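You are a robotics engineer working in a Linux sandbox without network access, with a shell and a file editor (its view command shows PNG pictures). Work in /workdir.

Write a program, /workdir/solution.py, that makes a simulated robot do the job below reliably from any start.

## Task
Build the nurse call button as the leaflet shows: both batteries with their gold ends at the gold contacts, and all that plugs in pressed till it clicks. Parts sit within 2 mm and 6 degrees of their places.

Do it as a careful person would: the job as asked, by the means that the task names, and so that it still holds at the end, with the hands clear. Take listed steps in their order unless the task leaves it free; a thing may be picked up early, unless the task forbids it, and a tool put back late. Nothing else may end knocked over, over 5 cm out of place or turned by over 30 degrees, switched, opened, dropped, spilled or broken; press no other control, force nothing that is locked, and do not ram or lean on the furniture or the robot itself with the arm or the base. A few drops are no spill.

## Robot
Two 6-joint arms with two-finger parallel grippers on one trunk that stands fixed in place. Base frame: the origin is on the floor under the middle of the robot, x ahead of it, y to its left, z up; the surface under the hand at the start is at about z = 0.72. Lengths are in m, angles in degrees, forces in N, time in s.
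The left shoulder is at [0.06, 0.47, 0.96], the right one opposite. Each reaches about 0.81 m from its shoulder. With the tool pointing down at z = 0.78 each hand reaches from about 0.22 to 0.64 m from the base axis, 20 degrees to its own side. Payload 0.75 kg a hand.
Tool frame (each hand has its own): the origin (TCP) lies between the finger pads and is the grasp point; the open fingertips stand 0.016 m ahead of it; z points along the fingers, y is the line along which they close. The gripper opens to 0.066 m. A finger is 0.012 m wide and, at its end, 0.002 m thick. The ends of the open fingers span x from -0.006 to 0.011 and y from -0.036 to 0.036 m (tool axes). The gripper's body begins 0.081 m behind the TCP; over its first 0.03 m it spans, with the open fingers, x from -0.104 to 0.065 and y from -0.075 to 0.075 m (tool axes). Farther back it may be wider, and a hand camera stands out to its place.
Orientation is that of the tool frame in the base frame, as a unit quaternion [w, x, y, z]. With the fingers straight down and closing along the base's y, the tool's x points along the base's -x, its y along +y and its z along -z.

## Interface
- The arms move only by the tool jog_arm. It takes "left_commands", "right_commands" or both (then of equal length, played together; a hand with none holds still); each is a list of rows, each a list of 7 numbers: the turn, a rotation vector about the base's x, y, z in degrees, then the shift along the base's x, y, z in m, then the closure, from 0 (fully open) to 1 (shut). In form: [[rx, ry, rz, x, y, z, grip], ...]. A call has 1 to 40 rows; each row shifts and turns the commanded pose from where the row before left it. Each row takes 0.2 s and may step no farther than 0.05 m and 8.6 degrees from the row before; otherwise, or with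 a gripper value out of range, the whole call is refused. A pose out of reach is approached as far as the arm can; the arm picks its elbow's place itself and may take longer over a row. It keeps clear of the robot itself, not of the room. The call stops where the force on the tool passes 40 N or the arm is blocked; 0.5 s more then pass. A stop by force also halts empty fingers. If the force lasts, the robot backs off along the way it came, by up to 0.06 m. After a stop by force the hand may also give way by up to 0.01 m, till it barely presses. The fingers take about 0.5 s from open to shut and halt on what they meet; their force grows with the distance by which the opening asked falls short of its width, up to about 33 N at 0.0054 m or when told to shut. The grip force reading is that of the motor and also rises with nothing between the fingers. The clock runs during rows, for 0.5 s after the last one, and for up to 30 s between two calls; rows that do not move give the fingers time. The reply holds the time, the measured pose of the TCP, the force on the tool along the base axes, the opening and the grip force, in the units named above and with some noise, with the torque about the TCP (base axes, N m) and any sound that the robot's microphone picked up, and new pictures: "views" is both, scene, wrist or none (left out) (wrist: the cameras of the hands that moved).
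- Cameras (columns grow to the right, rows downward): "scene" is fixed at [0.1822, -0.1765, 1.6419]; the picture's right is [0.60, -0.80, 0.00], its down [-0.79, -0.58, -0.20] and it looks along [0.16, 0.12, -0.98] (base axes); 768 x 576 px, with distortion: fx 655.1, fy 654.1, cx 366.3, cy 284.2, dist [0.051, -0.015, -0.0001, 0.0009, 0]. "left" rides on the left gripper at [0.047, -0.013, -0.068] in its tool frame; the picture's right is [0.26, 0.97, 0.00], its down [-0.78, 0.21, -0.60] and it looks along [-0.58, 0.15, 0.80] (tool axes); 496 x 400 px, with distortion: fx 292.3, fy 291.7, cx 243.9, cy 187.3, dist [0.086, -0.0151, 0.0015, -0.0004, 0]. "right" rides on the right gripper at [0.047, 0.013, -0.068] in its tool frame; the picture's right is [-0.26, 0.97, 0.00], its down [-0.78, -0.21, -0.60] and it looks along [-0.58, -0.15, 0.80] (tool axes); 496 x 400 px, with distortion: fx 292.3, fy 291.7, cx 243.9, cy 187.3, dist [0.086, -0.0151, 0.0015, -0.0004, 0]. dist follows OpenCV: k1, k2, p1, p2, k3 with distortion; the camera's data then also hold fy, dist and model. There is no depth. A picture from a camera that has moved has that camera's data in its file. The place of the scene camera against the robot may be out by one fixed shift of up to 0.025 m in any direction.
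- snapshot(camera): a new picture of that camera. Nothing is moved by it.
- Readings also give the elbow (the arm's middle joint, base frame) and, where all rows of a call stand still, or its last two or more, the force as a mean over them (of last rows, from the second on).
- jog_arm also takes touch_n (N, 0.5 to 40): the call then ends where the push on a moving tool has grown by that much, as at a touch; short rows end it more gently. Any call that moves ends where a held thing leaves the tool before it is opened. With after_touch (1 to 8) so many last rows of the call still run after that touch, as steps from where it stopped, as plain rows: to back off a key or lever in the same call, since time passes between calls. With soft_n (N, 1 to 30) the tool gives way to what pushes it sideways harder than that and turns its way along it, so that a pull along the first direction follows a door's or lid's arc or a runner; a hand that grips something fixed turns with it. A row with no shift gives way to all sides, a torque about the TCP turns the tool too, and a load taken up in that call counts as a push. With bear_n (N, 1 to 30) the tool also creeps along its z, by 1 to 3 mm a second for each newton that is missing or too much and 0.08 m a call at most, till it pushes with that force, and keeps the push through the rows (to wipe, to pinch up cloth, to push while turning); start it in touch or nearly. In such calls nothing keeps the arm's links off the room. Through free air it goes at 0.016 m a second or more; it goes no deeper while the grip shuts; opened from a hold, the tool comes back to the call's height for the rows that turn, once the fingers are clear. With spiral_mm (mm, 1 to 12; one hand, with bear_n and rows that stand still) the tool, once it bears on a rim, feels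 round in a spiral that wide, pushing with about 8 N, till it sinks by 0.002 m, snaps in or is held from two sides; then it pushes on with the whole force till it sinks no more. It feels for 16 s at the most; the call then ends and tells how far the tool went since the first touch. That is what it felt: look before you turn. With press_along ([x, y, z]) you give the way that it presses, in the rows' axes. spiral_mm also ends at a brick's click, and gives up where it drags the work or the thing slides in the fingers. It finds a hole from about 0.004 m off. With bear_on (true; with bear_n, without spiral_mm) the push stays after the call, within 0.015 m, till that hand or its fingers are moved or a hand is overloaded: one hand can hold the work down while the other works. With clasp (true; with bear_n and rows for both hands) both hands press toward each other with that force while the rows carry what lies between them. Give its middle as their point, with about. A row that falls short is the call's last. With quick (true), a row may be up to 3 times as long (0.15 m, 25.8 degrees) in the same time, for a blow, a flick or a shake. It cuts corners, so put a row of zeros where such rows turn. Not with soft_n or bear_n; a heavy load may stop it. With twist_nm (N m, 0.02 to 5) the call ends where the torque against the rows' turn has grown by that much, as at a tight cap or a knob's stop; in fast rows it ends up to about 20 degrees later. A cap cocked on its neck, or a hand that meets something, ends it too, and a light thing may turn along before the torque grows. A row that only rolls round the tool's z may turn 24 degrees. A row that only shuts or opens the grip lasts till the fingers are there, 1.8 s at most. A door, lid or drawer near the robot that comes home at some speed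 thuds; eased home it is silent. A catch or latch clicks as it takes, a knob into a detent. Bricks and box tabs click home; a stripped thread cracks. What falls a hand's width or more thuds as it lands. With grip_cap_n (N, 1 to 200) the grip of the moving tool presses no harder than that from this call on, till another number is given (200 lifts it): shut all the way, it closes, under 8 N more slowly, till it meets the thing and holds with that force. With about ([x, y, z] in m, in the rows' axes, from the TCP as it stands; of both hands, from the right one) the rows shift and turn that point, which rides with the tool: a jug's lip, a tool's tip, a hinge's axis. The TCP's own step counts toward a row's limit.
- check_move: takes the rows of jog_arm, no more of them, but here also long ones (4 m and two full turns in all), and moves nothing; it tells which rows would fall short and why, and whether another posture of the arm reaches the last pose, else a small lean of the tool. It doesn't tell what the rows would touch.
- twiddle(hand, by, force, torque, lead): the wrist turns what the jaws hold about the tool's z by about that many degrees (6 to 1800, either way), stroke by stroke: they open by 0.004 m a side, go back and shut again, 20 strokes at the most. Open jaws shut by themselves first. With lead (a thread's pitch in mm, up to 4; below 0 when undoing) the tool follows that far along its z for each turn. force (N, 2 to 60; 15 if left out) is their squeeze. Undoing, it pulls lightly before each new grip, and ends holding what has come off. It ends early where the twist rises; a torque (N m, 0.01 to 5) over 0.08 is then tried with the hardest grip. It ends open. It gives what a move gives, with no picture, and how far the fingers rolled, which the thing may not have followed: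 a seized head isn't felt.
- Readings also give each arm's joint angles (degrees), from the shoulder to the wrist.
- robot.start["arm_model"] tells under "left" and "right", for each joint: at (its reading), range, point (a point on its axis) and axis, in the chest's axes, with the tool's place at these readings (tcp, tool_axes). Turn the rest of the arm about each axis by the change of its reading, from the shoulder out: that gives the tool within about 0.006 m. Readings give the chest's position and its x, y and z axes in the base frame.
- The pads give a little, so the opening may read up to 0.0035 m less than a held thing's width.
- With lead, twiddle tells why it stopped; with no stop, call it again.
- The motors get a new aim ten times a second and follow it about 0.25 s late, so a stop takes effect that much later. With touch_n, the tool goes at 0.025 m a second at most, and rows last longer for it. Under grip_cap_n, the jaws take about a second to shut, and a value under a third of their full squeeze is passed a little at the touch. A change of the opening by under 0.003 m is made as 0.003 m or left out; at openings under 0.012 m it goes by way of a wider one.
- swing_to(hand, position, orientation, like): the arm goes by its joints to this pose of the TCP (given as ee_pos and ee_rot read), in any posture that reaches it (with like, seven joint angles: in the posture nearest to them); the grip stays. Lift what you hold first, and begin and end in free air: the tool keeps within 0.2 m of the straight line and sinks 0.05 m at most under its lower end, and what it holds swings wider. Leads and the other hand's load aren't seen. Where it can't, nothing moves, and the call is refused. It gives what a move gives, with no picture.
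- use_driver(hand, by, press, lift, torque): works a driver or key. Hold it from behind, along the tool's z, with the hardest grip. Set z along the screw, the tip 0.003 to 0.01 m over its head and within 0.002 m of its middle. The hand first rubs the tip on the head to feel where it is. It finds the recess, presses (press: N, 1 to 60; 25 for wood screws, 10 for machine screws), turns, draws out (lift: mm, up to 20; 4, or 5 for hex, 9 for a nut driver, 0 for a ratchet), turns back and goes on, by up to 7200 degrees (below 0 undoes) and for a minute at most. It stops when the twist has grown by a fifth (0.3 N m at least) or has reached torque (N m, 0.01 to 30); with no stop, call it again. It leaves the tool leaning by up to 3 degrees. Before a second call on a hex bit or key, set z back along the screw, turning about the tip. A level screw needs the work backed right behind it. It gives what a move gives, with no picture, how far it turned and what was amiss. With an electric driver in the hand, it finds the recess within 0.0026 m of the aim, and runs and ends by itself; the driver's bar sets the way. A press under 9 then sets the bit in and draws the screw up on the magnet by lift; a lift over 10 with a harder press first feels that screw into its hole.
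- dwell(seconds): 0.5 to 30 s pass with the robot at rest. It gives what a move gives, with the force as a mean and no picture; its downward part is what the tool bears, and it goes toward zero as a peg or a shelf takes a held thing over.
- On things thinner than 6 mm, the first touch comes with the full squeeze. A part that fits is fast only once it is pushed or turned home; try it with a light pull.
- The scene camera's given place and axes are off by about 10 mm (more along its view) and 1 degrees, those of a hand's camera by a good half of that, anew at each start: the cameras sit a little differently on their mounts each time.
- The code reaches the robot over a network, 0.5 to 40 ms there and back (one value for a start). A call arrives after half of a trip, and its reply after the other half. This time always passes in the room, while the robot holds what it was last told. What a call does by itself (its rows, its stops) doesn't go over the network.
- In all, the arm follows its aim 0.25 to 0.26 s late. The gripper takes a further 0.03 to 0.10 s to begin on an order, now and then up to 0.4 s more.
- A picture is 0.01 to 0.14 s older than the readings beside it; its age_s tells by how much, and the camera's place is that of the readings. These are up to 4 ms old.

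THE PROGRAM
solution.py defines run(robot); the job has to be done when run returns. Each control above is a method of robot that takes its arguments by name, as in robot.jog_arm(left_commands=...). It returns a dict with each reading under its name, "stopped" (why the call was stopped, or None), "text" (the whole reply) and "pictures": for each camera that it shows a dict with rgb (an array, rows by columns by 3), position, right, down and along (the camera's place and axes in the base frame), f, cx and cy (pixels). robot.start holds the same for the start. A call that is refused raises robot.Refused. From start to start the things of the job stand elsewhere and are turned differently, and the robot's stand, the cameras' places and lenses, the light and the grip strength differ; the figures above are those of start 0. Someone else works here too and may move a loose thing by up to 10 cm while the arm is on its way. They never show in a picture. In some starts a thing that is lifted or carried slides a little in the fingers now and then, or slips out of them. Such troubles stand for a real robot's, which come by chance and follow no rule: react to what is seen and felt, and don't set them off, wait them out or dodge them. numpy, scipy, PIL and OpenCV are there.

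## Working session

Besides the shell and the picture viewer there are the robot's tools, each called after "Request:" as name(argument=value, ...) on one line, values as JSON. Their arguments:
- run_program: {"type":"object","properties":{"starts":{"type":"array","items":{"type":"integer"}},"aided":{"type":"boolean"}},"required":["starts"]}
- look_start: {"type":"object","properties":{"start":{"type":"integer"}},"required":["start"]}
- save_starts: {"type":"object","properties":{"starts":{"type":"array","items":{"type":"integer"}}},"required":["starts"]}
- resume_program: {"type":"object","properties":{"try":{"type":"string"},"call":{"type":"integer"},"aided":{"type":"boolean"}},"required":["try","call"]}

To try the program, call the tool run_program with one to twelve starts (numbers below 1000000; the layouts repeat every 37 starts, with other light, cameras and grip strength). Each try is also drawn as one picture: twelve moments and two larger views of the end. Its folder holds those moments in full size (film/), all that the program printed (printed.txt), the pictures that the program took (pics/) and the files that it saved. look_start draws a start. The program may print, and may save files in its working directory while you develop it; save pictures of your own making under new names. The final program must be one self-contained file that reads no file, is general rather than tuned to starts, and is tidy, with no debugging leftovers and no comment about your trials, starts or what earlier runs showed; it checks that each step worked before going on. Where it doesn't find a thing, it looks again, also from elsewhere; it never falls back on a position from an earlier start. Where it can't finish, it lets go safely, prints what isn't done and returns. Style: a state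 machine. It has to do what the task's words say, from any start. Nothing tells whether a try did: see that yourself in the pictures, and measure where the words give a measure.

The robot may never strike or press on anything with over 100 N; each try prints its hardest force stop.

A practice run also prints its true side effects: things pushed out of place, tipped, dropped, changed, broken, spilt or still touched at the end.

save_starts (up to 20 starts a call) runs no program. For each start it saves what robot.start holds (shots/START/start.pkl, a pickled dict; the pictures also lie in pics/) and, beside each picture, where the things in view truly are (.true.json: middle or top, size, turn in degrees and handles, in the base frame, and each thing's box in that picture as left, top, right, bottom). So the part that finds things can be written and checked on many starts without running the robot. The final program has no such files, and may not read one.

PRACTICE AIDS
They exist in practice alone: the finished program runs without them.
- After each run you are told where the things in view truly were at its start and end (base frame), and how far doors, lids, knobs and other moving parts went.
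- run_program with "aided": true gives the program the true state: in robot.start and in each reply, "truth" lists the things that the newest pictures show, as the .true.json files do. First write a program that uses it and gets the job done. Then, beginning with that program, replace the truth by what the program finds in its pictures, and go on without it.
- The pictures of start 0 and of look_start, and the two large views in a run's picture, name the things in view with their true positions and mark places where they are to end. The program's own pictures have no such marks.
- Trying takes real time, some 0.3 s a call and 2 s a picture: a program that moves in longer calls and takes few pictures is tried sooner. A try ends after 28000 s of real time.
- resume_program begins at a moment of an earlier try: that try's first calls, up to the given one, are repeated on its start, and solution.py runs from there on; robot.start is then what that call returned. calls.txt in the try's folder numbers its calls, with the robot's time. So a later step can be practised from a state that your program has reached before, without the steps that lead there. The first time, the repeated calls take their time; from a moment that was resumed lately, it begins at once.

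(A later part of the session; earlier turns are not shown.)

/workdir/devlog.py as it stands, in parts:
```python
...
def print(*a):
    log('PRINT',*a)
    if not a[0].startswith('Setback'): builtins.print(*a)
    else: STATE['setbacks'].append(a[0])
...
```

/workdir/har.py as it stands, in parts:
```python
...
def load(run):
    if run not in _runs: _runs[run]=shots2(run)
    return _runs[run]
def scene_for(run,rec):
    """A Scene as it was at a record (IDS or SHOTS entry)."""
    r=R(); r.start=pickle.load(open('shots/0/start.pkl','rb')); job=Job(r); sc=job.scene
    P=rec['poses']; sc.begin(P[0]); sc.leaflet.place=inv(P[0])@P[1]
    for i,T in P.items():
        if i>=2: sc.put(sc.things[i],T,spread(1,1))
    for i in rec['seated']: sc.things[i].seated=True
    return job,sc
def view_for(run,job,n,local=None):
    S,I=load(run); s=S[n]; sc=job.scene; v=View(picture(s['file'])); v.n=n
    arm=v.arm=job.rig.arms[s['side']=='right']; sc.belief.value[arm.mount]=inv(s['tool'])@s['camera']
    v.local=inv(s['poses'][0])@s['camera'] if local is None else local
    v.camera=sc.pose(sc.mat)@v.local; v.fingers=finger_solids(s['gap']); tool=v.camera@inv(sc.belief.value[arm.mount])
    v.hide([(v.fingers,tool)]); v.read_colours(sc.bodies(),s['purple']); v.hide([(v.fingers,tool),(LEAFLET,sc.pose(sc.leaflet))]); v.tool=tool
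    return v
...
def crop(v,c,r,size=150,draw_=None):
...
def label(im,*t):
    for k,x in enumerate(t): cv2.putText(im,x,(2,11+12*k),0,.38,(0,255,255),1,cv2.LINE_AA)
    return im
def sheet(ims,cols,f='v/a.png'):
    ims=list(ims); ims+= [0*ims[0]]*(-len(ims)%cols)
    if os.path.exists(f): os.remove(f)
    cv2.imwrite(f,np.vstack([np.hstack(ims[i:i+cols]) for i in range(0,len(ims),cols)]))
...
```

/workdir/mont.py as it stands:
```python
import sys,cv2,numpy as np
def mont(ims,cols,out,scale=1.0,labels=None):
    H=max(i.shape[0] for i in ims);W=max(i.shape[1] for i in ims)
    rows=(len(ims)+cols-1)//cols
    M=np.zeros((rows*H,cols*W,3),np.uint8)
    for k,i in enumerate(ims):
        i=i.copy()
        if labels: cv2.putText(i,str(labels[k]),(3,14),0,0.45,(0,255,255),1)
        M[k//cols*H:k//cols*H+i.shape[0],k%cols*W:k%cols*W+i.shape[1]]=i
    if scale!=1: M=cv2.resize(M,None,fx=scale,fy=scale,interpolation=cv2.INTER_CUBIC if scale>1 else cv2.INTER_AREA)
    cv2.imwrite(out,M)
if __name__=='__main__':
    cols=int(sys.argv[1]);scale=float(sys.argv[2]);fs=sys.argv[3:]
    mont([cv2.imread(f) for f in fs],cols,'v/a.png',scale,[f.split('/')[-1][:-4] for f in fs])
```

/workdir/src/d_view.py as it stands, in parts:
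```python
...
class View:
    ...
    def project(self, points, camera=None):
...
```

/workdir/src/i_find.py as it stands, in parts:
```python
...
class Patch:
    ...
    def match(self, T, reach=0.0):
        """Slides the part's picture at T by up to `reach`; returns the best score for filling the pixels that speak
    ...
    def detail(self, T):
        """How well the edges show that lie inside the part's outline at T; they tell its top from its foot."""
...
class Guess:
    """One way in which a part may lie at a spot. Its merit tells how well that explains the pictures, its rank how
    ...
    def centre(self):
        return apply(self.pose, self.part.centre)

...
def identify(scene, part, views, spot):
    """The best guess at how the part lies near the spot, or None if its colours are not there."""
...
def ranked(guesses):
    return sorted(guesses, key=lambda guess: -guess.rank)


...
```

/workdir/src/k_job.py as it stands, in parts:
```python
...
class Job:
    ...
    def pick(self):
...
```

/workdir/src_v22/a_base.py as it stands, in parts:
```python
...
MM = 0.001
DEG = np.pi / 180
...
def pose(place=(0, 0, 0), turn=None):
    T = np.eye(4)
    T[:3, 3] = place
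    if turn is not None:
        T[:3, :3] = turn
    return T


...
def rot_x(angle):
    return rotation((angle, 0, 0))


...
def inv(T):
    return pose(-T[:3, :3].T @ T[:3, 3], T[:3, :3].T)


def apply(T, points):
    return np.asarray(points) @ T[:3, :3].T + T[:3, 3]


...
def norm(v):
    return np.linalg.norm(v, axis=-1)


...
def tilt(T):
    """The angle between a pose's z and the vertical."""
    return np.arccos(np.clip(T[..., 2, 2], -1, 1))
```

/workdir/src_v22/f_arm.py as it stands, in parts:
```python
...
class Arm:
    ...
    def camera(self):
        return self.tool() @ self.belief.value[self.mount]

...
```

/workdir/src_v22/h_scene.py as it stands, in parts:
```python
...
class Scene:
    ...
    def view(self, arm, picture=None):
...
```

```bash
cd /workdir; grep -E "^ *[0-9]+ (== |PRINT)|snap|stopped" runs/046_start175/log.txt | cut -c1-130 | awk '{k=$2$3$4$5$6$7$8; if(k!=p) print; p=k}' | cut -c1-110 | head -150
```

```text
 123 == next_part work board right #19 cpu 114   
 166 == next_part cover left #26 cpu 126   
 191 == next_part lamp left #32 cpu 159   
 243 == next_part radio left #39 cpu 174   
 320 == next_part circuit board left #79 cpu 187   
 394    #119 None snap []
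 402 == next_part buzzer left #124 cpu 199   
 609    #249 None snap []
 614 == next_part lamp left #253 cpu 235   
 698    #296 None snap []
 705 == next_part radio left #301 cpu 248   
 757    #337 None snap []
 765 == next_part switch left #342 cpu 255   
1062    #498 None snap []
1067 == next_part battery left #502 cpu 305   
1256    #593 None snap []
1268    #603 stopped in row 4 (left hand): the force on the tool passed its limit at 40 N (the readings are fr
1377 == next_part battery left #674 cpu 333   
1380 == next_part circuit board left #676 cpu 333   
1382 == next_part buzzer left #678 cpu 334   
1385 == next_part lamp left #680 cpu 335   
1389 == next_part radio left #682 cpu 335   
1391 == next_part switch left #684 cpu 336   
1394 == next_part battery left #686 cpu 337   
1534 == next_part battery left #782 cpu 340   
1616 PRINT Setback: the cover cannot be lined up with its place.
1643 == next_part cover left #842 cpu 352   
1648 == next_part circuit board left #844 cpu 352   
1709 PRINT Setback: the cover cannot be lined up with its place.
1734    #904 None snap []
1739 == next_part cover left #909 cpu 363   
1855    #997 None snap []
1860 == next_part lens left #1001 cpu 372   
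1943    #1042 stopped in row 7 (left hand): the held thing left the tool; the commanded pose is now the measur
1943 PRINT Setback: the part slipped out of the left hand.
1944 == next_part key left #1043 cpu 379   
1947 PRINT Setback: the key is not where it was.
1951 == next_part key left #1048 cpu 382   
2506 PRINT Setback: the fingers did not close on the key as they should.
2506 == next_part key left #1436 cpu 418   
2915    #1710 stopped in row 4 (left hand): the force on the tool passed its limit at 44 N (the readings are f
3026    #1795 stopped in row 4 (left hand): the force on the tool passed its limit at 40 N (the readings are f
3101 PRINT Setback: the fingers did not close on the key as they should.
3101 == next_part key left #1842 cpu 459   
3348 PRINT Setback: the key does not stand as it should to be pushed home.
3348 == next_part key left #2010 cpu 480   
3511 PRINT Setback: the key is not where it was.
3511 == next_part key left #2113 cpu 495   
3662 PRINT Setback: the key is not where it was.
3662 == next_part key left #2206 cpu 515   
3751 == next_part key left #2261 cpu 529   
3767 PRINT Setback: the circuit board is not where it was.
3767 == next_part circuit board left #2269 cpu 531   
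3784 PRINT Setback: the circuit board is nowhere to be seen.
3784 == next_part circuit board right #2276 cpu 532   
3803 PRINT Setback: the circuit board is nowhere to be seen.
3803 == next_part circuit board left #2283 cpu 534   
3833 PRINT Setback: the circuit board is nowhere to be seen.
3833 == next_part circuit board left #2291 cpu 540   
3855 PRINT Setback: the circuit board is nowhere to be seen.
3855 == next_part circuit board right #2298 cpu 544   
3878 PRINT Setback: the circuit board is nowhere to be seen.
3878 == next_part circuit board left #2305 cpu 550   
3909 PRINT Setback: the circuit board is nowhere to be seen.
3909 == next_part circuit board left #2313 cpu 555   
3949 PRINT Setback: the circuit board is nowhere to be seen.
3949 == next_part circuit board right #2322 cpu 559   
3968 PRINT Setback: the circuit board is nowhere to be seen.
3968 == next_part circuit board left #2329 cpu 564   
3987 PRINT Setback: the circuit board is nowhere to be seen.
3987 == next_part circuit board left #2335 cpu 569   
4018 PRINT Setback: the circuit board is nowhere to be seen.
4018 == next_part circuit board left #2343 cpu 574   
4037 PRINT Setback: the circuit board is nowhere to be seen.
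4037 == next_part circuit board right #2350 cpu 578   
4056 PRINT Setback: the circuit board is nowhere to be seen.
4056 == next_part circuit board left #2357 cpu 583   
4085 PRINT Setback: the circuit board is nowhere to be seen.
4085 == next_part circuit board left #2365 cpu 586   
4118 PRINT Setback: the circuit board is nowhere to be seen.
4118 == next_part circuit board right #2373 cpu 594   
4157 PRINT Setback: the circuit board is nowhere to be seen.
4157 == next_part circuit board left #2382 cpu 599   
4167 PRINT Setback: the circuit board is nowhere to be seen.
4167 == next_part circuit board left #2388 cpu 602   
4188 PRINT Setback: the circuit board is nowhere to be seen.
4188 == next_part circuit board left #2394 cpu 609   
4215 PRINT Setback: the circuit board is nowhere to be seen.
4215 == next_part circuit board right #2401 cpu 615   
4237 PRINT Setback: the circuit board is nowhere to be seen.
4237 == next_part circuit board left #2408 cpu 618   
4249 PRINT Setback: the circuit board is nowhere to be seen.
4249 == next_part circuit board left #2414 cpu 622   
4276 PRINT Setback: the circuit board is nowhere to be seen.
4276 == next_part circuit board left #2422 cpu 624   
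4301 PRINT Setback: the circuit board is nowhere to be seen.
4301 == next_part circuit board right #2429 cpu 629   
4320 PRINT Setback: the circuit board is nowhere to be seen.
4320 == next_part circuit board left #2436 cpu 631   
4336 PRINT Setback: the circuit board is nowhere to be seen.
4336 == next_part circuit board left #2442 cpu 639   
4358 PRINT Setback: the circuit board is nowhere to be seen.
4358 == next_part circuit board right #2449 cpu 641   
4377 PRINT Setback: the circuit board is nowhere to be seen.
4377 == next_part circuit board left #2456 cpu 645   
4403 PRINT Setback: the circuit board is nowhere to be seen.
4403 == next_part circuit board left #2464 cpu 650   
4429 PRINT Setback: the circuit board is nowhere to be seen.
4429 == next_part circuit board right #2471 cpu 657   
4453 PRINT Setback: the circuit board is nowhere to be seen.
4453 == next_part circuit board left #2478 cpu 662   
4464 PRINT Setback: the circuit board is nowhere to be seen.
4464 == finish circuit board left #2484 cpu 666   
4471 PRINT Not done: circuit board, key not fitted.
4471 PRINT Not sure: no click was heard from battery.
```

```bash
cd /workdir && awk '$1>=1860 && $1<=2300' runs/046_start175/log.txt | grep -v "work board\| back ok\| back BAD\|circuit board ok\|cover ok\|id[0-9]* [a-jl-z]" | cut -c1-160 | head -150
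```

```text
1860    v185 lens ok 65/68 s1.2 [-0.5 -0.2 -0.6] [-0.3  0.8  0. ]
1860 - decide lens left #1001 cpu 372 U[-64.2  -0.3  34.9] tilt 1 yaw 0 | err [-0.2 -0.3 -0.1] tilt 0 yaw -25 [ 0.5 -0.5  0.9 -0. ] 
1860 == next_part lens left #1001 cpu 372   
1860 - examine key left #1001 cpu 372   
1873     id179 key [186] merit 2.43 odd 0.00 sure 1 U[228.8  40.    8.5] tilt 0 yaw 90 | err [0.8 1.  0.5] tilt 0 yaw -180 1.7s
1873    v186 key ok 120/120 s0.4 [-0.1 -0.   0.4] [-0. -0.  0.]
1873 - decide key right #1004 cpu 374 U[228.9  40.    8.7] tilt 0 yaw 90 | err [0.9 1.  0.7] tilt 0 yaw -180 [244.3 -26.6   0.2   0. ] 
1873 - plan key right #1004 cpu 374   
1873    plan rw36:18>18 lw36:18>18 cost 6.4 0.3s
1873 - pick key right #1004 cpu 374   
1879    v187 key ok 120/120 s0.4 [0.3 0.1 0.1] [-0.   0.1 -0. ]
1880    v188 key ok 120/120 s0.4 [-0.   0.1 -0.2] [ 0.1  0.1 -0. ]
1883    settle [ 1.7  0.3 -2.2] -> [1.1 0.  0.4] [ 0.   0.4 -0.5] 2
1888    settle [2.9 0.5 0.3] -> [-0.3  0.4 -1. ] [-0.5  1.  -0.1] 3
1892 - deliver key right #1016 cpu 375 U[229.   37.2  36.7] tilt 0 yaw -45 | err [ 1.   0.2 -0.3] tilt 1 yaw -180  [ 1.1  0.  -0.1] [ 0.1 -0.6  0. ]
1892    v189 key ok 90/90 s0.7 [ 0.  -0.2 -0.5] [ 0.2  0.2 -0. ]
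1892    plan held>19 lw36:18>18 cost 5.6 0.4s
1892 - set_down key right #1017 cpu 376   [0.8 0.1 0.4] [ 0.3 -0.6  0.1]
1896    v190 key ok 90/90 s0.7 [-0.1 -0.1  0. ] [-0.2  0.3 -0.1]
1900    settle [ 4.7  0.1 -9.5] -> [-0.1  0.1 -0. ] [-0.4  0.5  0.2] 3
1902      push 2 [-2.1 -0.4  0.7] [-0.  -0.1  0.5] F [-8.4 -7.8  3.6] gap 34.3
1904      push None [-1.   0.1  0.6] [ 0.1 -0.4  0.5] F [ 2.6  3.5 -0.2] gap 34.3
1913 - examine key right #1028 cpu 376   
1915     id180 key [191] merit 2.35 odd 0.00 sure 1 U[  72.6 -129.7    8.3] tilt 0 yaw 90 | err [0.6 0.3 0.3] tilt 0 yaw -135 1.6s
1915    v191 key ok 120/120 s0.4 [0.  0.  0.3] [ 0.1  0.1 -0. ]
1915 - decide key right #1030 cpu 378 U[  72.6 -129.6    8.5] tilt 0 yaw 90 | err [0.6 0.4 0.5] tilt 0 yaw -135 [154.9 -26.7   0.3  -0. ] 
1915 - plan key right #1030 cpu 378   
1915    plan lw36:18>18 cost 3.6 0.1s
1915 - pick key left #1030 cpu 378   
1931    v192 key ok 120/120 s0.7 [-0.2 -0.   0.5] [-0.1  0.2  0. ]
1932    v193 key ok 110/120 s0.6 [0.2 0.3 0.1] [-0.   0.1  0. ]
1934    settle [-2.1  3.9 -5.8] -> [0.4 0.7 0. ] [-0.5 -0.3  0.4] 1
1936    settle [-1.3  1.9 -0.6] -> [ 0.4  0.4 -0.7] [-0.1 -0.4  0.5] 1
1940 - deliver key left #1040 cpu 379 U[  75.3 -132.3   36.5] tilt 1 yaw -106 | err [ 1.3 -0.3 -0.5] tilt 1 yaw -137  [-1.4  0.   1.6] [ 0.1  0.2 -0. ]
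1940    v194 key ok 87/88 s0.9 [ 0.2  0.1 -0.2] [-0.3  0.5  0.2]
1940    plan held>18 cost 2.5 0.1s
1940 - approach key left #1041 cpu 379   [-1.2 -0.2  1.9] [-0.2 -0.2 -0.3]
1943    #1042 stopped in row 7 (left hand): the held thing left the tool; the commanded pose is now the measured one None []
1943 PRINT Setback: the part slipped out of the left hand.
1943 - recover key left #1042 cpu 379   
1944 == next_part key left #1043 cpu 379   
1944 - examine key left #1043 cpu 379   
1947     id181 key [195] none 0.0s
1947     id182 key [195] merit 2.35 odd 0.00 sure 1 U[ 113.5 -155.3    7. ] tilt 1 yaw 90 | err [-1.5  0.7 -1. ] tilt 180 yaw -118 1.9s
1947 PRINT Setback: the key is not where it was.
1947 - recover key left #1047 cpu 382   
1951 == next_part key left #1048 cpu 382   
1951 - examine key left #1048 cpu 382   
1953     id183 key [196] merit 1.62 odd 0.15 sure 1 U[ 115.3 -156.2    9.2] tilt 180 yaw 90 | err [ 0.3 -0.2  1.2] tilt 180 yaw -118 1.6s
1976     id184 key [196, 197, 198] merit 2.15 odd 0.00 sure 1 U[ 114.7 -155.2    5.9] tilt 1 yaw 89 | err [-0.3  0.8 -2.1] tilt 180 yaw -118 5.0s
1976    v198 key ok 105/109 s0.4 [0.2 0.  0.3] [-0.  -0.2  0. ]
1976 - decide key right #1055 cpu 390 U[ 114.8 -155.1    6. ] tilt 0 yaw 89 | err [-0.2  0.9 -2. ] tilt 180 yaw -118 [200.4 -29.1   0.4  -0. ] 
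1976 - plan key right #1055 cpu 390   
1976    plan lw36:18>18 cost 4.7 0.1s
1976 - pick key left #1055 cpu 390   
1993    v199 key ok 102/120 s0.8 [-0.4 -0.4  0.3] [ 0.2  0.2 -0.1]
1995    v200 key ok 91/120 s0.7 [-0.2  0.   0.2] [ 0.3  0.2 -0.1]
1999    settle [-0.1  2.6 -6.5] -> [-0.1  0.6 -0.7] [0.2 0.5 0.5] 3
2006    settle [-2.4  3.5 -5.6] -> [0.2 0.8 0.7] [ 0.1 -0.2 -0.2] 5
2010 - deliver key left #1071 cpu 391 U[ 113.6 -153.1   38.8] tilt 1 yaw 180 | err [ 0.6 -0.1 -3.2] tilt 174 yaw -118  [-1.1 -0.  -1.4] [-0.  -0.5 -0. ]
2010    v201 key ok 78/89 s1.1 [ 0.3 -0.   0.5] [ 0.8 -0.4 -0.3]
2010    plan held>19 cost 3.7 0.2s
2010 - approach key left #1072 cpu 391   [-0.8 -0.2 -1.8] [ 0.3 -1.3  0.4]
2021    v202 key ok 74/86 s0.9 [-0.1  0.1 -0.2] [ 0.7 -0.  -0.5]
2023    v203 key ok 73/84 s1.0 [-0.   0.1 -0. ] [ 0.7 -0.1 -0.5]
2023 - insert key left #1077 cpu 392   [-0.9 -0.2 -1.6] [ 1.1 -1.6  1.7]
2026    settle [-0.2  1.9 -3.1] -> [ 0.3 -0.  -0.8] [-0.2 -0.8 -0.3] 3
2029      push 4 [-0.7  0.8  3. ] [0.6 1.1 0.3] F [-10.    9.4   1.9] gap 34.8
2030      push 8 [ 2.4 -1.1  1.7] [-0.4 -0.3  0. ] F [ 5.4 -3.9  7.6] gap 34.8
2032      push 12 [ 2.6 -0.8  1.6] [-0.7 -0.5  0.1] F [ 3.9 -3.2 10.8] gap 34.8
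2033      push 16 [1.4 0.5 1.4] [-0.6  0.1  0.4] F [-1.3  2.  14.5] gap 34.5
2034      push 19 [0.3 1.3 0.8] [-0.6  0.4  0.7] F [ 1.  -0.7 16.9] gap 34.5
2037      push None [-0.5  1.9  1.1] [-0.5  0.6  0.6] F [ 3.9 -4.8  2. ] gap 34.5
2037    v204 key ok 72/80 s1.3 [-0.3  0.2  0.9] [ 0.4  0.1 -0.3]
2047 - check key left #1091 cpu 392   
2048    v205 key ok 120/120 s1.8 [-0.2  1.1  0.6] [-1.5  1.1  0. ]
2048 - decide key left #1093 cpu 393 U[-13.1   0.   38.2] tilt 2 yaw 0 | err [-0.1  0.  -1.8] tilt 179 yaw -42 [0.9 2.7 1.8 0. ] 
2048 - press key left #1093 cpu 393   
2063    settle [ -1.1   2.8 -17.5] -> [0.7 0.3 0.4] [-0.3 -0.7  0.4] 3
2069      push 5 [ 0.9 -1.   5.9] [ 0.   0.2 -0.2] F [ 5.8 -4.1  1.6] gap 7.3
2070      push 10 [ 1.1 -0.7  5.1] [ 0.1 -0.7 -0.1] F [ 6.5 -4.8  8.3] gap 7.3
2072      push 15 [ 0.6 -0.2  5. ] [ 0.4 -0.5 -0.2] F [ 5.5 -5.  10.8] gap 7.3
2073      push 19 [0.  0.5 4.9] [ 0.8 -0.7 -0.5] F [-0.1 -2.5 15.7] gap 7.3
2074      push 23 [-0.6  1.2  4.8] [ 1.  -0.5 -0.6] F [ 4.9 -5.3 19. ] gap 7.3
2076      push 26 [-1.1  1.7  4.8] [ 1.2 -0.1 -0.6] F [-7.   2.9 22.6] gap 7.3
2077      push 29 [-1.2  1.7  4.7] [ 1.1 -0.1 -0.6] F [ 1.  -2.5 27. ] gap 7.3
2078      push 32 [-1.   1.7  4.7] [ 0.9 -0.2 -0.5] F [-7.9  4.  28.4] gap 7.3
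2081      push None [-2.1  1.8  6.1] [ 1.2  0.  -0.7] F [-7.4  5.8  1.9] gap 7.3
2083 - check key left #1114 cpu 393   
2084    v207 key ok 93/120 s3.4 [-0.8  2.   0.7] [-1.1  1.1  0. ]
2084 - inspect key left #1116 cpu 394   
2087    v208 key ok 107/120 s3.0 [-0.6  1.6 -0.7] [-4.1 -0.1  0. ]
2087 - decide key left #1118 cpu 394 U[-13.9  -0.6  38.4] tilt 4 yaw -0 | err [ 0.1  0.4 -1.6] tilt 178 yaw -43 [1.4 2.9 4.  0. ] 
2087 - press key left #1118 cpu 394   
2092    settle [ -2.    1.2 -16.7] -> [ 0.6 -0.5  0.5] [-0.5 -0.4 -0.1] 2
2098      push 5 [0.6 0.1 5.3] [ 0.2  0.2 -0. ] F [ 6.6 -4.2  2.2] gap 8.6
2099      push 10 [0.6 0.  4.8] [ 0.1 -0.4 -0. ] F [-0.6 -0.6  7.6] gap 8.6
2100      push 15 [0.3 0.5 4.7] [ 0.2 -0.6 -0.1] F [ 8.2 -5.7 11.1] gap 8.6
2102      push 19 [-1.1  1.4  5.1] [ 1.2 -0.4 -0.7] F [-3.8  0.4 14.5] gap 8.6
2103      push 23 [-1.4  1.8  5. ] [ 1.1 -0.5 -0.6] F [-5.8  1.5 19.4] gap 8.6
2104      push 26 [-1.7  2.   4.8] [ 1.1 -0.4 -0.7] F [-1.6  0.1 22.8] gap 8.6
2106      push 29 [-1.9  2.   4.6] [ 1.  -0.2 -0.6] F [ 4.1 -5.1 24.6] gap 8.6
2107      push 32 [-2.3  1.9  4.6] [ 0.9 -0.2 -0.6] F [ 8.9 -7.9 29.7] gap 8.6
2110      push None [-1.5  1.5  5.5] [ 1.  -0.5 -0.7] F [ 8.8 -7.3  3.8] gap 8.8
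2112 - check key left #1137 cpu 394   
2113    v210 key ok 114/114 s6.8 [-2.3  3.4  2.1] [-6.4 -2.6  0.1]
2113 - inspect key left #1139 cpu 395   
2115    v211 key ok 112/112 s7.1 [-2.6  3.5 -1.3] [-6.4 -1.6  0. ]
2115 - decide key left #1141 cpu 395 U[-16.1  -2.6  39.5] tilt 7 yaw -0 | err [ 0.9  0.4 -0.5] tilt 171 yaw -43 [3.9 4.1 6.7 0. ] 
2115 - plan key left #1141 cpu 395   
2115    plan lw36:25>18 cost 6.3 0.1s
2115 - pick key left #1141 cpu 395   
2117    v212 key ok 116/120 s1.1 [-0.4  0.3 -0.2] [ 0.5  1.3 -0.2]
2119    v213 key ok 119/120 s1.1 [-0.2  0.5 -0.1] [ 0.5  0.8 -0.2]
2120    settle [-0.6  2.5 -8.9] -> [-0.8 -0.4 -0.2] [ 0.3  0.7 -0.6] 1
2125    settle [-1.4  2.4 -5.6] -> [-0.2 -0.5  0.9] [ 0.  -0.   0.2] 3
2129 - deliver key left #1152 cpu 396 U[-15.2  -0.4  74.6] tilt 6 yaw -165 | err [ 0.8 -0.4 -1.4] tilt 172 yaw -43  [ 1.8  0.  -1. ] [ 0.2  0.2 -0. ]
2129    v214 key ok 88/89 s2.7 [-0.1  1.1 -0.4] [ 1.4  2.  -0. ]
2129    plan held>20 cost 6.0 0.1s
2129 - approach key left #1153 cpu 396   [ 1.1 -0.3 -0.8] [-1.3 -1.6 -0.7]
2131    v215 key ok 89/89 s1.7 [-0.4  0.3 -0.3] [0.9 1.5 0. ]
2133    v216 key ok 88/88 s1.2 [-0.2  0.2 -0.2] [ 0.8  0.9 -0.1]
2133 - insert key left #1157 cpu 396   [ 0.7 -0.2 -0.3] [-2.5 -4.3 -1. ]
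2140    settle [ 0.3  2.5 -2.2] -> [-0.3  0.1 -0.8] [ 0.4  0.3 -0.1] 6
2145      push 4 [ 0.8 -1.2  4.5] [-0.5 -0.6  0.2] F [-0.8  1.2  3.4] gap 34.1
2146      push 8 [ 0.9 -1.2  4.4] [-0.4 -0.8 -0. ] F [ 6.4 -3.4  1.8] gap 34.1
2149    settle [-0.9  1.2  2.6] -> [-0.4 -0.2  1.1] [0.3 0.6 0.1] 3
2153      push 4 [ 1.6 -0.7  4.1] [-0.4 -1.1 -0. ] F [ 1.7 -0.7  4.3] gap 34.1
2154      push 8 [ 1.7 -1.   4. ] [-0.4 -1.1 -0. ] F [ 3.1 -2.3  3.5] gap 34.1
2164    settle [-1.7  1.   3. ] -> [-0.4  0.3 -0.2] [0.7 0.2 0.2] 9
2169      push 4 [ 1.4 -1.   7. ] [-0.9 -0.6 -0.2] F [ 3.  -1.5  3.6] gap 34.1
2170      push 8 [-1.   3.1  5.6] [ 0.6  0.2 -0.1] F [-3.5  1.2  9. ] gap 34.1
2171      push 12 [-1.   3.6  5.6] [ 0.7  0.2 -0.1] F [ 1.9 -1.4 13.1] gap 34.1
2173      push 16 [-0.8  3.9  5.3] [ 0.9  0.  -0.2] F [-4.7  2.7 15.9] gap 34.1
2174      push 19 [-0.8  3.7  5.5] [ 1.  -0.1 -0.2] F [0.  0.6 2.8] gap 34.1
2174    v217 key ok 84/90 s3.0 [ 0.3  0.  -2.4] [ 0.4  0.  -0.3]
2174 - withdraw key left #1193 cpu 397   [ 0.  -0.2  1.9] [-2.4 -4.7 -0.7]
2175    v218 key ok 79/91 s0.8 [-0.   0.1 -0.6] [ 0.3 -0.1 -0.3]
2175 - deliver key left #1195 cpu 397 U[-16.6  -0.9  46. ] tilt 2 yaw -151 | err [ 0.4  0.1 -1. ] tilt 176 yaw -26  [-0.2 -0.2  2.3] [-2.2 -4.9 -0.3]
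2175    v219 key ok 81/92 s0.4 [-0.   0.1 -0.2] [ 0.3 -0.2 -0.3]
2175    plan held>23 cost 5.0 0.1s
2175 - approach key left #1196 cpu 397   [-0.3 -0.2  2.5] [-2.1 -5.   0.1]
2177    v220 key ok 81/93 s0.3 [-0.   0.1 -0.1] [ 0.3 -0.1 -0.2]
2179    v221 key ok 65/93 s0.2 [0. 0. 0.] [ 0.2  0.1 -0. ]
2179 - insert key left #1200 cpu 398   [-0.3 -0.2  2.5] [-1.9 -5.4  0.4]
2184    settle [ 1.1  1.4 -1.7] -> [-0.3  0.1 -1. ] [ 0.6  0.9 -0. ] 4
2187      push 4 [0.9 0.1 2.9] [-0.  -0.2  0.1] F [-0.6  1.7  3.3] gap 34.1
2189      push 8 [1.4 0.1 2. ] [ 0.  -0.3 -0.2] F [ 4.3 -3.3 10.6] gap 34.1
2190      push 12 [1.4 0.6 2. ] [ 0.5 -0.6 -0.3] F [-3.5  1.3 13.5] gap 34.1
2191      push 16 [0.7 1.1 2. ] [ 0.6 -0.4 -0.3] F [ 1.9 -3.  16.3] gap 34.1
```

```bash
cd /workdir && export OMP_NUM_THREADS=1 OPENBLAS_NUM_THREADS=1; cat > t64.py <<'E'
from har import *
import dev
def guesses(run,k,show=True):
    r=load(run)[1][k]; job,sc=scene_for(run,r); part=sc.things[r['part']]; V=[view_for(run,job,*v) for v in r['views']]; spot=r['spot']
    G=[]; old=Guess.refine
    def rf(self):
        old(self); 
        if self not in G: G.append(self)
        return self
    Guess.refine=rf; best=identify(sc,part,V,spot); Guess.refine=old
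    G=ranked(G); pick=[]
    for g in G:
        if all(abs(tilt(g.pose)-tilt(h.pose))>25*DEG for h in pick): pick.append(g)
    ims=[]
    for g in pick[:3]:
        print('  tilt %.0f z %.1f merit %.2f rank %.2f'%(tilt(g.pose)/DEG,apply(inv(sc.pose(sc.mat)),g.centre())[2]/MM,g.merit,g.rank),'detail',np.array([p.detail(T) for p,T in zip(g.patches,g.poses)]),'match',np.array([p.match(T)[0] for p,T in zip(g.patches,g.poses)]))
    for g in pick[:2]:
        for p,T in zip(g.patches,g.poses): ims.append(label(crop(p.view,g.centre(),.03,200,((part.solids,T),p.others)),'v%d t%.0f'%(p.view.n,tilt(T)/DEG)))
    return ims
if __name__=='__main__':
    ims=[]
    for k in sys.argv[2:]: print(k); ims+=guesses(sys.argv[1],int(k))
    sheet(ims,6)
E
grep "id[0-9]* key" runs/046_start175/log.txt | awk '$1>1940' | cut -c1-150; python t64.py 046_start175 184
```

```text
1947     id181 key [195] none 0.0s
1947     id182 key [195] merit 2.35 odd 0.00 sure 1 U[ 113.5 -155.3    7. ] tilt 1 yaw 90 | err [-1.5  0.7 -1. ] tilt 180 yaw -118 1.9s
1953     id183 key [196] merit 1.62 odd 0.15 sure 1 U[ 115.3 -156.2    9.2] tilt 180 yaw 90 | err [ 0.3 -0.2  1.2] tilt 180 yaw -118 1.6s
1976     id184 key [196, 197, 198] merit 2.15 odd 0.00 sure 1 U[ 114.7 -155.2    5.9] tilt 1 yaw 89 | err [-0.3  0.8 -2.1] tilt 180 yaw -118 5.0s
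2310     id185 key [233] merit 1.31 odd 0.00 sure 1 U[-8.4  6.  40.6] tilt 1 yaw 90 | err [-0.4  1.   0.6] tilt 170 yaw -31 1.7s
2508     id186 key [260] merit 2.03 odd 0.00 sure 1 U[-17.2  -4.1  39.2] tilt 1 yaw 90 | err [-0.2 -1.1 -0.8] tilt 170 yaw -94 1.3s
2736     id187 key [288] merit 0.92 odd 0.15 sure 1 U[-157.  -114.8   10.1] tilt 180 yaw 90 | err [ 1.  -1.8  2.1] tilt 180 yaw -177 1.7s
2749     id188 key [288, 289, 290] merit 1.48 odd 0.15 sure 1 U[-157.  -114.    11.6] tilt 179 yaw 90 | err [ 1.  -1.   3.6] tilt 180 yaw -177 4.2s
2799     id189 key [295] merit 2.20 odd 0.00 sure 1 U[  86.1 -125.5    8.1] tilt 0 yaw 90 | err [0.1 1.5 0.1] tilt 180 yaw -106 1.9s
3103     id190 key [329] merit 1.82 odd 0.25 sure 0 U[-18.9  -3.4  38.3] tilt 11 yaw 148 | err [-0.9 -0.4 -1.7] tilt 169 yaw -73 1.5s
3134     id191 key [329, 330, 331] merit 1.89 odd 0.25 sure 0 U[-18.9  -3.5  37.8] tilt 11 yaw 120 | err [-0.9 -0.5 -2.2] tilt 169 yaw -73 6.5s
3350     id192 key [359] merit 1.15 odd 0.30 sure 0 U[-13.6  -4.5  39.4] tilt 162 yaw 145 | err [ 1.4 -1.5 -0.6] tilt 176 yaw -49 1.4s
3382     id193 key [359, 360, 361] merit 1.96 odd 0.00 sure 1 U[-15.   -3.6  37.2] tilt 4 yaw 89 | err [ 0.  -0.6 -2.8] tilt 176 yaw -49 5.1s
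3518     id194 key [376] merit 1.78 odd 0.15 sure 1 U[-16.3  -4.   42.1] tilt 180 yaw 90 | err [ 0.7 -0.   2.1] tilt 171 yaw -32 1.7s
3531     id195 key [376, 377, 378] merit 2.11 odd 0.25 sure 0 U[-17.3  -3.8  38.1] tilt 10 yaw 143 | err [-0.3  0.2 -1.9] tilt 171 yaw -32 4.8s
3668     id196 key [393] merit 2.22 odd 0.00 sure 1 U[-19.8  -4.4  39.8] tilt 1 yaw 90 | err [ 0.2  0.6 -0.2] tilt 174 yaw -18 1.7s
3738     id197 key [405] merit 1.25 odd 0.30 sure 0 U[-150.6 -123.    14.3] tilt 174 yaw 31 | err [0.4 0.  6.3] tilt 180 yaw 148 1.5s
3751     id198 key [405, 406, 407] merit 1.99 odd 0.00 sure 1 U[-150.7 -122.4    6.6] tilt 0 yaw 90 | err [ 0.3  0.6 -1.4] tilt 180 yaw 148 4.6s
3807     id200 key [418] merit 1.58 odd 0.30 sure 0 U[-151.4 -123.    11.2] tilt 159 yaw 175 | err [-0.4  0.   3.2] tilt 180 yaw 148 1.5s
3867     id201 key [424] merit 2.21 odd 0.00 sure 1 U[-150.2 -122.7    9. ] tilt 0 yaw 90 | err [0.8 0.3 1. ] tilt 180 yaw 148 1.4s
3990     id202 key [439] merit 1.37 odd 0.00 sure 1 U[-145.9 -118.3    8.9] tilt 0 yaw 90 | err [5.1 4.7 0.9] tilt 180 yaw 148 2.4s
4085     id203 key [450] merit 1.81 odd 0.15 sure 1 U[-150.2 -122.1    9.8] tilt 180 yaw 90 | err [0.8 0.9 1.8] tilt 180 yaw 148 1.4s
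4188     id204 key [462] merit 1.62 odd 0.00 sure 1 U[-148.7 -121.4    9. ] tilt 1 yaw 90 | err [2.3 1.6 1. ] tilt 180 yaw 148 1.5s
4210     id205 key [464] merit 1.79 odd 0.15 sure 1 U[-149.5 -121.6    9.2] tilt 179 yaw 90 | err [1.5 1.4 1.2] tilt 180 yaw 148 1.3s
4231     id206 key [467] merit 2.02 odd 0.00 sure 1 U[-150.1 -122.3    9.2] tilt 0 yaw 90 | err [0.9 0.7 1.2] tilt 180 yaw 148 1.4s
4336     id207 key [483] merit 2.28 odd 0.00 sure 1 U[-149.4 -121.9    9. ] tilt 0 yaw 90 | err [1.6 1.1 1. ] tilt 180 yaw 148 2.1s
4403     id208 key [492] merit 2.32 odd 0.00 sure 1 U[-148.6 -121.2    9.1] tilt 0 yaw 90 | err [2.4 1.8 1.1] tilt 180 yaw 148 1.5s
4447     id209 key [497] merit 1.72 odd 0.15 sure 1 U[-150.8 -122.7    9.8] tilt 180 yaw 90 | err [0.2 0.3 1.8] tilt 180 yaw 148 1.6s
4464     id210 key [501] merit 1.89 odd 0.00 sure 1 U[-147.4 -126.2    9.4] tilt 1 yaw 90 | err [ 3.6 -3.2  1.4] tilt 180 yaw 148 1.7s
184
  tilt 1 z 7.0 merit 2.15 rank 2.33 detail [0.   0.24 0.28] match [2.91 2.83 2.75]
  tilt 180 z 12.0 merit 1.76 rank 2.22 detail [0.68 0.31 0.38] match [2.72 2.5  2.49]
  tilt 152 z 11.2 merit 1.25 rank 1.51 detail [0.57 0.08 0.13] match [2.55 2.28 2.32]
```

View /workdir/v/a.png

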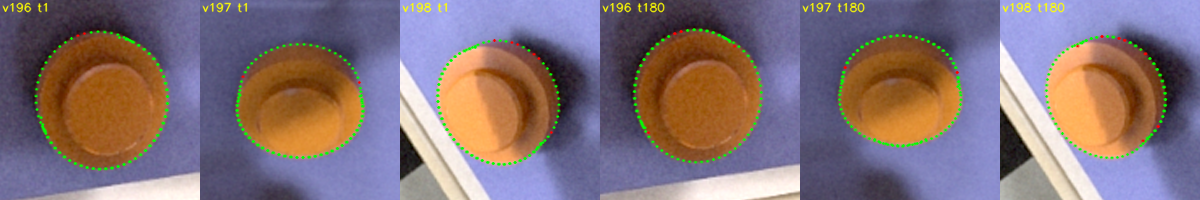

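```bash
cd /workdir && export OMP_NUM_THREADS=1 OPENBLAS_NUM_THREADS=1; cat > t65.py <<'E'
from har import *
def circles(v,c,T,rings,size=380,r=.024):
    im=crop(v,c,r,size); px=v.project(c); w=max(int(r*v.focal[0]/norm(c-v.camera[:3,3])),8); s=size/(2*w)
    a=np.linspace(0,2*np.pi,36,endpoint=False)
    for (z,d),col in zip(rings,[(0,255,0),(255,255,0),(255,0,255),(255,255,255),(0,0,255)]):
        P=v.project(apply(T,np.c_[d/2*np.cos(a),d/2*np.sin(a),z+0*a]*MM))
        for p in P: q=(p-px)*s+size/2; cv2.circle(im,(int(q[0]*16),int(q[1]*16)),16,col,-1,cv2.LINE_AA,4)
    return im
if __name__=='__main__':
    run='046_start175'; S,I=load(run); ims=[]
    print(S[197]['truth']['key'])
    for k in (184,198):
        r=I[k]; job,sc=scene_for(run,r); part=sc.things[r['part']]; V=[view_for(run,job,*v) for v in r['views']]
        c=apply(r['pose'],part.centre); c[2]=sc.pose(sc.mat)[2,3]+8.5*MM; T=pose(c,rot_x(np.pi))@pose(-part.centre)
        for v in V: ims.append(label(circles(v,c,T,[(0,22.6),(6.8,22.6),(6.8,35.55),(15.3,35.55)]),'v%d'%v.n))
    sheet(ims,3)
E
python t65.py
```

```text
[{'name': 'round call key', 'centre': [0.405, -0.05, 0.737], 'size': [0.036, 0.036, 0.017], 'yaw': 152.0, 'tilt': 180, 'foot_top_z': [0.729, 0.746]}]
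```

View /workdir/v/a.png

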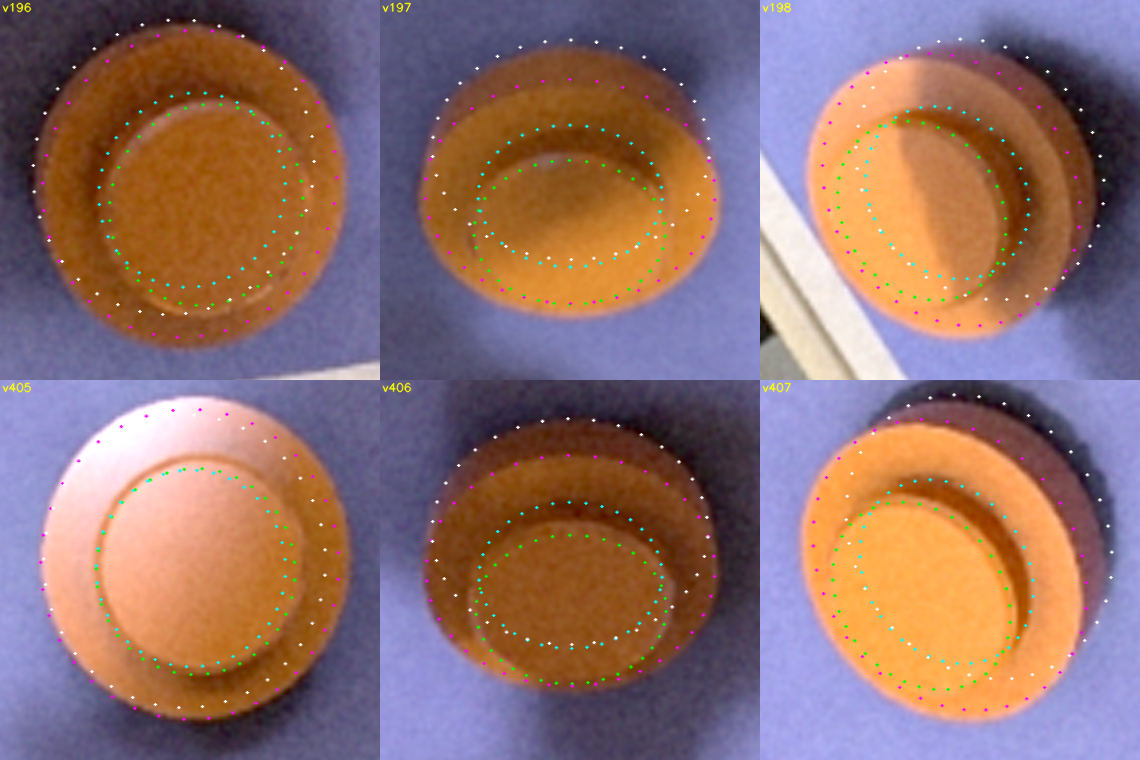

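```bash
cd /workdir && awk '$1>=3738 && $1<=3767' runs/046_start175/log.txt | grep -v "work board" | cut -c1-150 | head -30; echo; awk '$1>=2700 && $1<=2800' runs/046_start175/log.txt | grep -v "work board\| back \|cover ok\|circuit" | cut -c1-150 | head -50
```

```text
3738    v405 back ok 52/54 s1.5 [ 0.9 -0.5  0.7] [-0.1 -0.2 -0.1]
3738    v405 cover ok 52/58 s1.1 [-0.2  0.  -0.2] [-0.  0.  0.]
3738     id197 key [405] merit 1.25 odd 0.30 sure 0 U[-150.6 -123.    14.3] tilt 174 yaw 31 | err [0.4 0.  6.3] tilt 180 yaw 148 1.5s
3743    v406 cover ok 34/38 s2.7 [ 0.2 -1.   1.2] [ 0.2 -0.1 -0.3]
3751     id198 key [405, 406, 407] merit 1.99 odd 0.00 sure 1 U[-150.7 -122.4    6.6] tilt 0 yaw 90 | err [ 0.3  0.6 -1.4] tilt 180 yaw 148 4.6s
3751    v407 key ok 90/108 s0.5 [ 0.1 -0.3  0.4] [-0.1 -0.1 -0. ]
3751 - decide key left #2261 cpu 529 U[-150.4 -122.3    6.8] tilt 0 yaw 90 | err [ 0.6  0.7 -1.2] tilt 180 yaw 148 [184.8 -28.8   0.3  -0. ] 
3751 == next_part key left #2261 cpu 529   
3751 - inspect circuit board left #2261 cpu 529   
3758    v408 cover ok 209/215 s0.8 [-0.3  0.4 -0.1] [ 0.1 -0.  -0.1]
3761    v409 back ok 22/22 s0.2 [ 0.  0. -0.] [-0.  0.  0.]
3761    v409 cover ok 181/181 s2.3 [ 0.7 -0.   0.7] [ 0.2 -0.1 -0.1]
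3765    v410 cover ok 150/168 s1.6 [-0.6  0.5 -0.5] [-0.   0.2 -0. ]
3765 - examine circuit board left #2267 cpu 530   
3767    v411 cover ok 191/195 s1.4 [ 0.6 -0.3  0.3] [ 0.  -0.1  0.1]
3767     id199 circuit board [411] none 0.0s
3767 PRINT Setback: the circuit board is not where it was.
3767 - recover circuit board left #2269 cpu 531   
3767 == next_part circuit board left #2269 cpu 531   
3767 - search circuit board left #2269 cpu 531   

2700      push 4 [-0.6  0.2  3.3] [ 0.4  0.3 -0. ] F [-4.8  4.2  1.5] gap 34.1
2701      push 8 [ 2.  -2.6  3. ] [-1.6  0.2  0.8] F [-2.5  2.3  4.6] gap 34.1
2703      push 12 [ 1.7 -2.2  2.9] [-1.7  0.5  1.4] F [-4.7  3.8  9.8] gap 34.1
2704      push 16 [ 0.4 -2.   1.4] [-1.7  1.   1.4] F [-4.7  2.9 12. ] gap 34.1
2705      push 19 [ 0.5 -2.   1.2] [-1.6  0.9  1.3] F [ 1.1 -1.1 17.4] gap 34.1
2708      push None [ 0.4 -2.3  1.4] [-2.6  1.   2.1] F [ 6.8 -5.8  2.7] gap 34.1
2708    v284 key ok 78/90 s1.3 [-0.   0.1  1. ] [ 0.2 -0.  -0.1]
2708 - withdraw key left #1580 cpu 429   [ 3.  -0.2 -1.1] [ 0.  -5.7  0. ]
2709    v285 key ok 78/90 s0.3 [0.  0.1 0.2] [ 0.1 -0.1 -0. ]
2709 - deliver key left #1582 cpu 430 U[-11.4  -1.9  41.7] tilt 3 yaw -88 | err [ 0.6 -0.9 -1.3] tilt 177 yaw -11  [ 3.1 -0.2 -1.3] [ 0.1 -5.5  0.1]
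2709    v286 key ok 78/90 s0.1 [ 0.  0. -0.] [ 0.  -0.1 -0. ]
2709    plan held>32 lw36:18>18 cost 10.7 0.5s
2709 - set_down key left #1583 cpu 430   [ 3.1 -0.2 -1.2] [ 0.2 -5.5  0.2]
2721    v287 key BAD 43/90 s0.5 [ 0.1 -0.   0.3] [0.  0.2 0. ]
2721    v287 key ok 90/90 s0.4 [ 0.1 -0.   0.3] [-0.   0.1 -0. ]
2725    settle [ -4.5   1.9 -12.9] -> [ 0.7 -0.1  0.2] [-0.6 -0.3 -0.1] 3
2728      push 2 [1.4 0.  0.4] [ 0.6 -0.5  0.3] F [1.8 0.3 1.5] gap 34.1
2730      push None [ 4.2  2.8 -2.2] [ 0.4 -0.8 -0.1] F [ 7.1 -3.2  3.1] gap 34.1
2734 - examine key left #1595 cpu 431   
2736     id187 key [288] merit 0.92 odd 0.15 sure 1 U[-157.  -114.8   10.1] tilt 180 yaw 90 | err [ 1.  -1.8  2.1] tilt 180 yaw -177 1.7s
2749     id188 key [288, 289, 290] merit 1.48 odd 0.15 sure 1 U[-157.  -114.    11.6] tilt 179 yaw 90 | err [ 1.  -1.   3.6] tilt 180 yaw -177 4.2s
2749    v290 key ok 69/100 s0.1 [ 0.  -0.   0.1] [ 0.  0. -0.]
2749 - decide key left #1601 cpu 438 U[-157.  -113.9   11.6] tilt 179 yaw 90 | err [ 1.  -0.9  3.6] tilt 180 yaw -177 [184.3  -7.  179.3   0.2] 
2749 - plan key left #1601 cpu 438   
2749    plan lw36:26>39~24t90 lw36:39>42~12 lw36:18>18 cost 35.3 1.7s
2749 - pick key left #1601 cpu 440   
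2763    v291 key ok 106/117 s1.0 [-0.9  0.2  0.1] [-0.3  0.1  0.1]
2765    v292 key ok 81/116 s0.7 [-0.1 -0.3  0.3] [-0.2 -0.   0.1]
2768    settle [ 1.2 -0.4 -2.5] -> [0.8 0.1 0.3] [ 0.1  0.1 -0.6] 2
2772    settle [-2.7  3.3 -2.5] -> [-0.1  0.5  0.3] [-0.3 -0.4 -0.3] 2
2776 - deliver key left #1612 cpu 441 U[-160.7 -117.7   40.1] tilt 178 yaw -74 | err [ 1.3 -1.7  3.1] tilt 180 yaw -176  [-0.9  0.  -0.4] [ 0.4 -0.6  
2776    v293 key ok 76/91 s3.0 [ 2.3  1.  -2.4] [-0.6  1.3  0.4]
2776    plan held>38~24t90 rw36:45>21~24 lw36:18>18 cost 31.2 2.9s
2776 - set_down key left #1613 cpu 444   [-1.8  0.2  2.7] [ 0.4  0.9 -0.4]
2784    v294 key ok 79/90 s2.7 [ 0.2  0.1 -2. ] [-0.3 -0.1 -0.3]
2786    settle [ -1.4   1.  -11.4] -> [-0.3 -0.5 -0.8] [ 0.1  0.5 -0.1] 1
2789      push 2 [-0.8  0.6 -0.9] [ 0.3 -0.4  0.2] F [-1.3  2.3  3.6] gap 34.1
2791      push None [-0.8  0.7 -1.1] [ 0.  -0.2 -0.7] F [-3.3  1.6  3.2] gap 34.1
2796 - examine key left #1623 cpu 444   
2799     id189 key [295] merit 2.20 odd 0.00 sure 1 U[  86.1 -125.5    8.1] tilt 0 yaw 90 | err [0.1 1.5 0.1] tilt 180 yaw -106 1.9s
2799    v295 key ok 101/109 s0.5 [-0.2 -0.1 -0.4] [ 0.1 -0.  -0. ]
2799 - decide key left #1625 cpu 447 U[  86.4 -125.6    8. ] tilt 0 yaw 90 | err [ 0.4  1.4 -0. ] tilt 180 yaw -106 [159.5 -27.4   0.5   0. ] 
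2799 - plan key left #1625 cpu 447   
2799    plan lw36:18>18 cost 4.3 0.1s
2799 - pick key left #1625 cpu 447   
```

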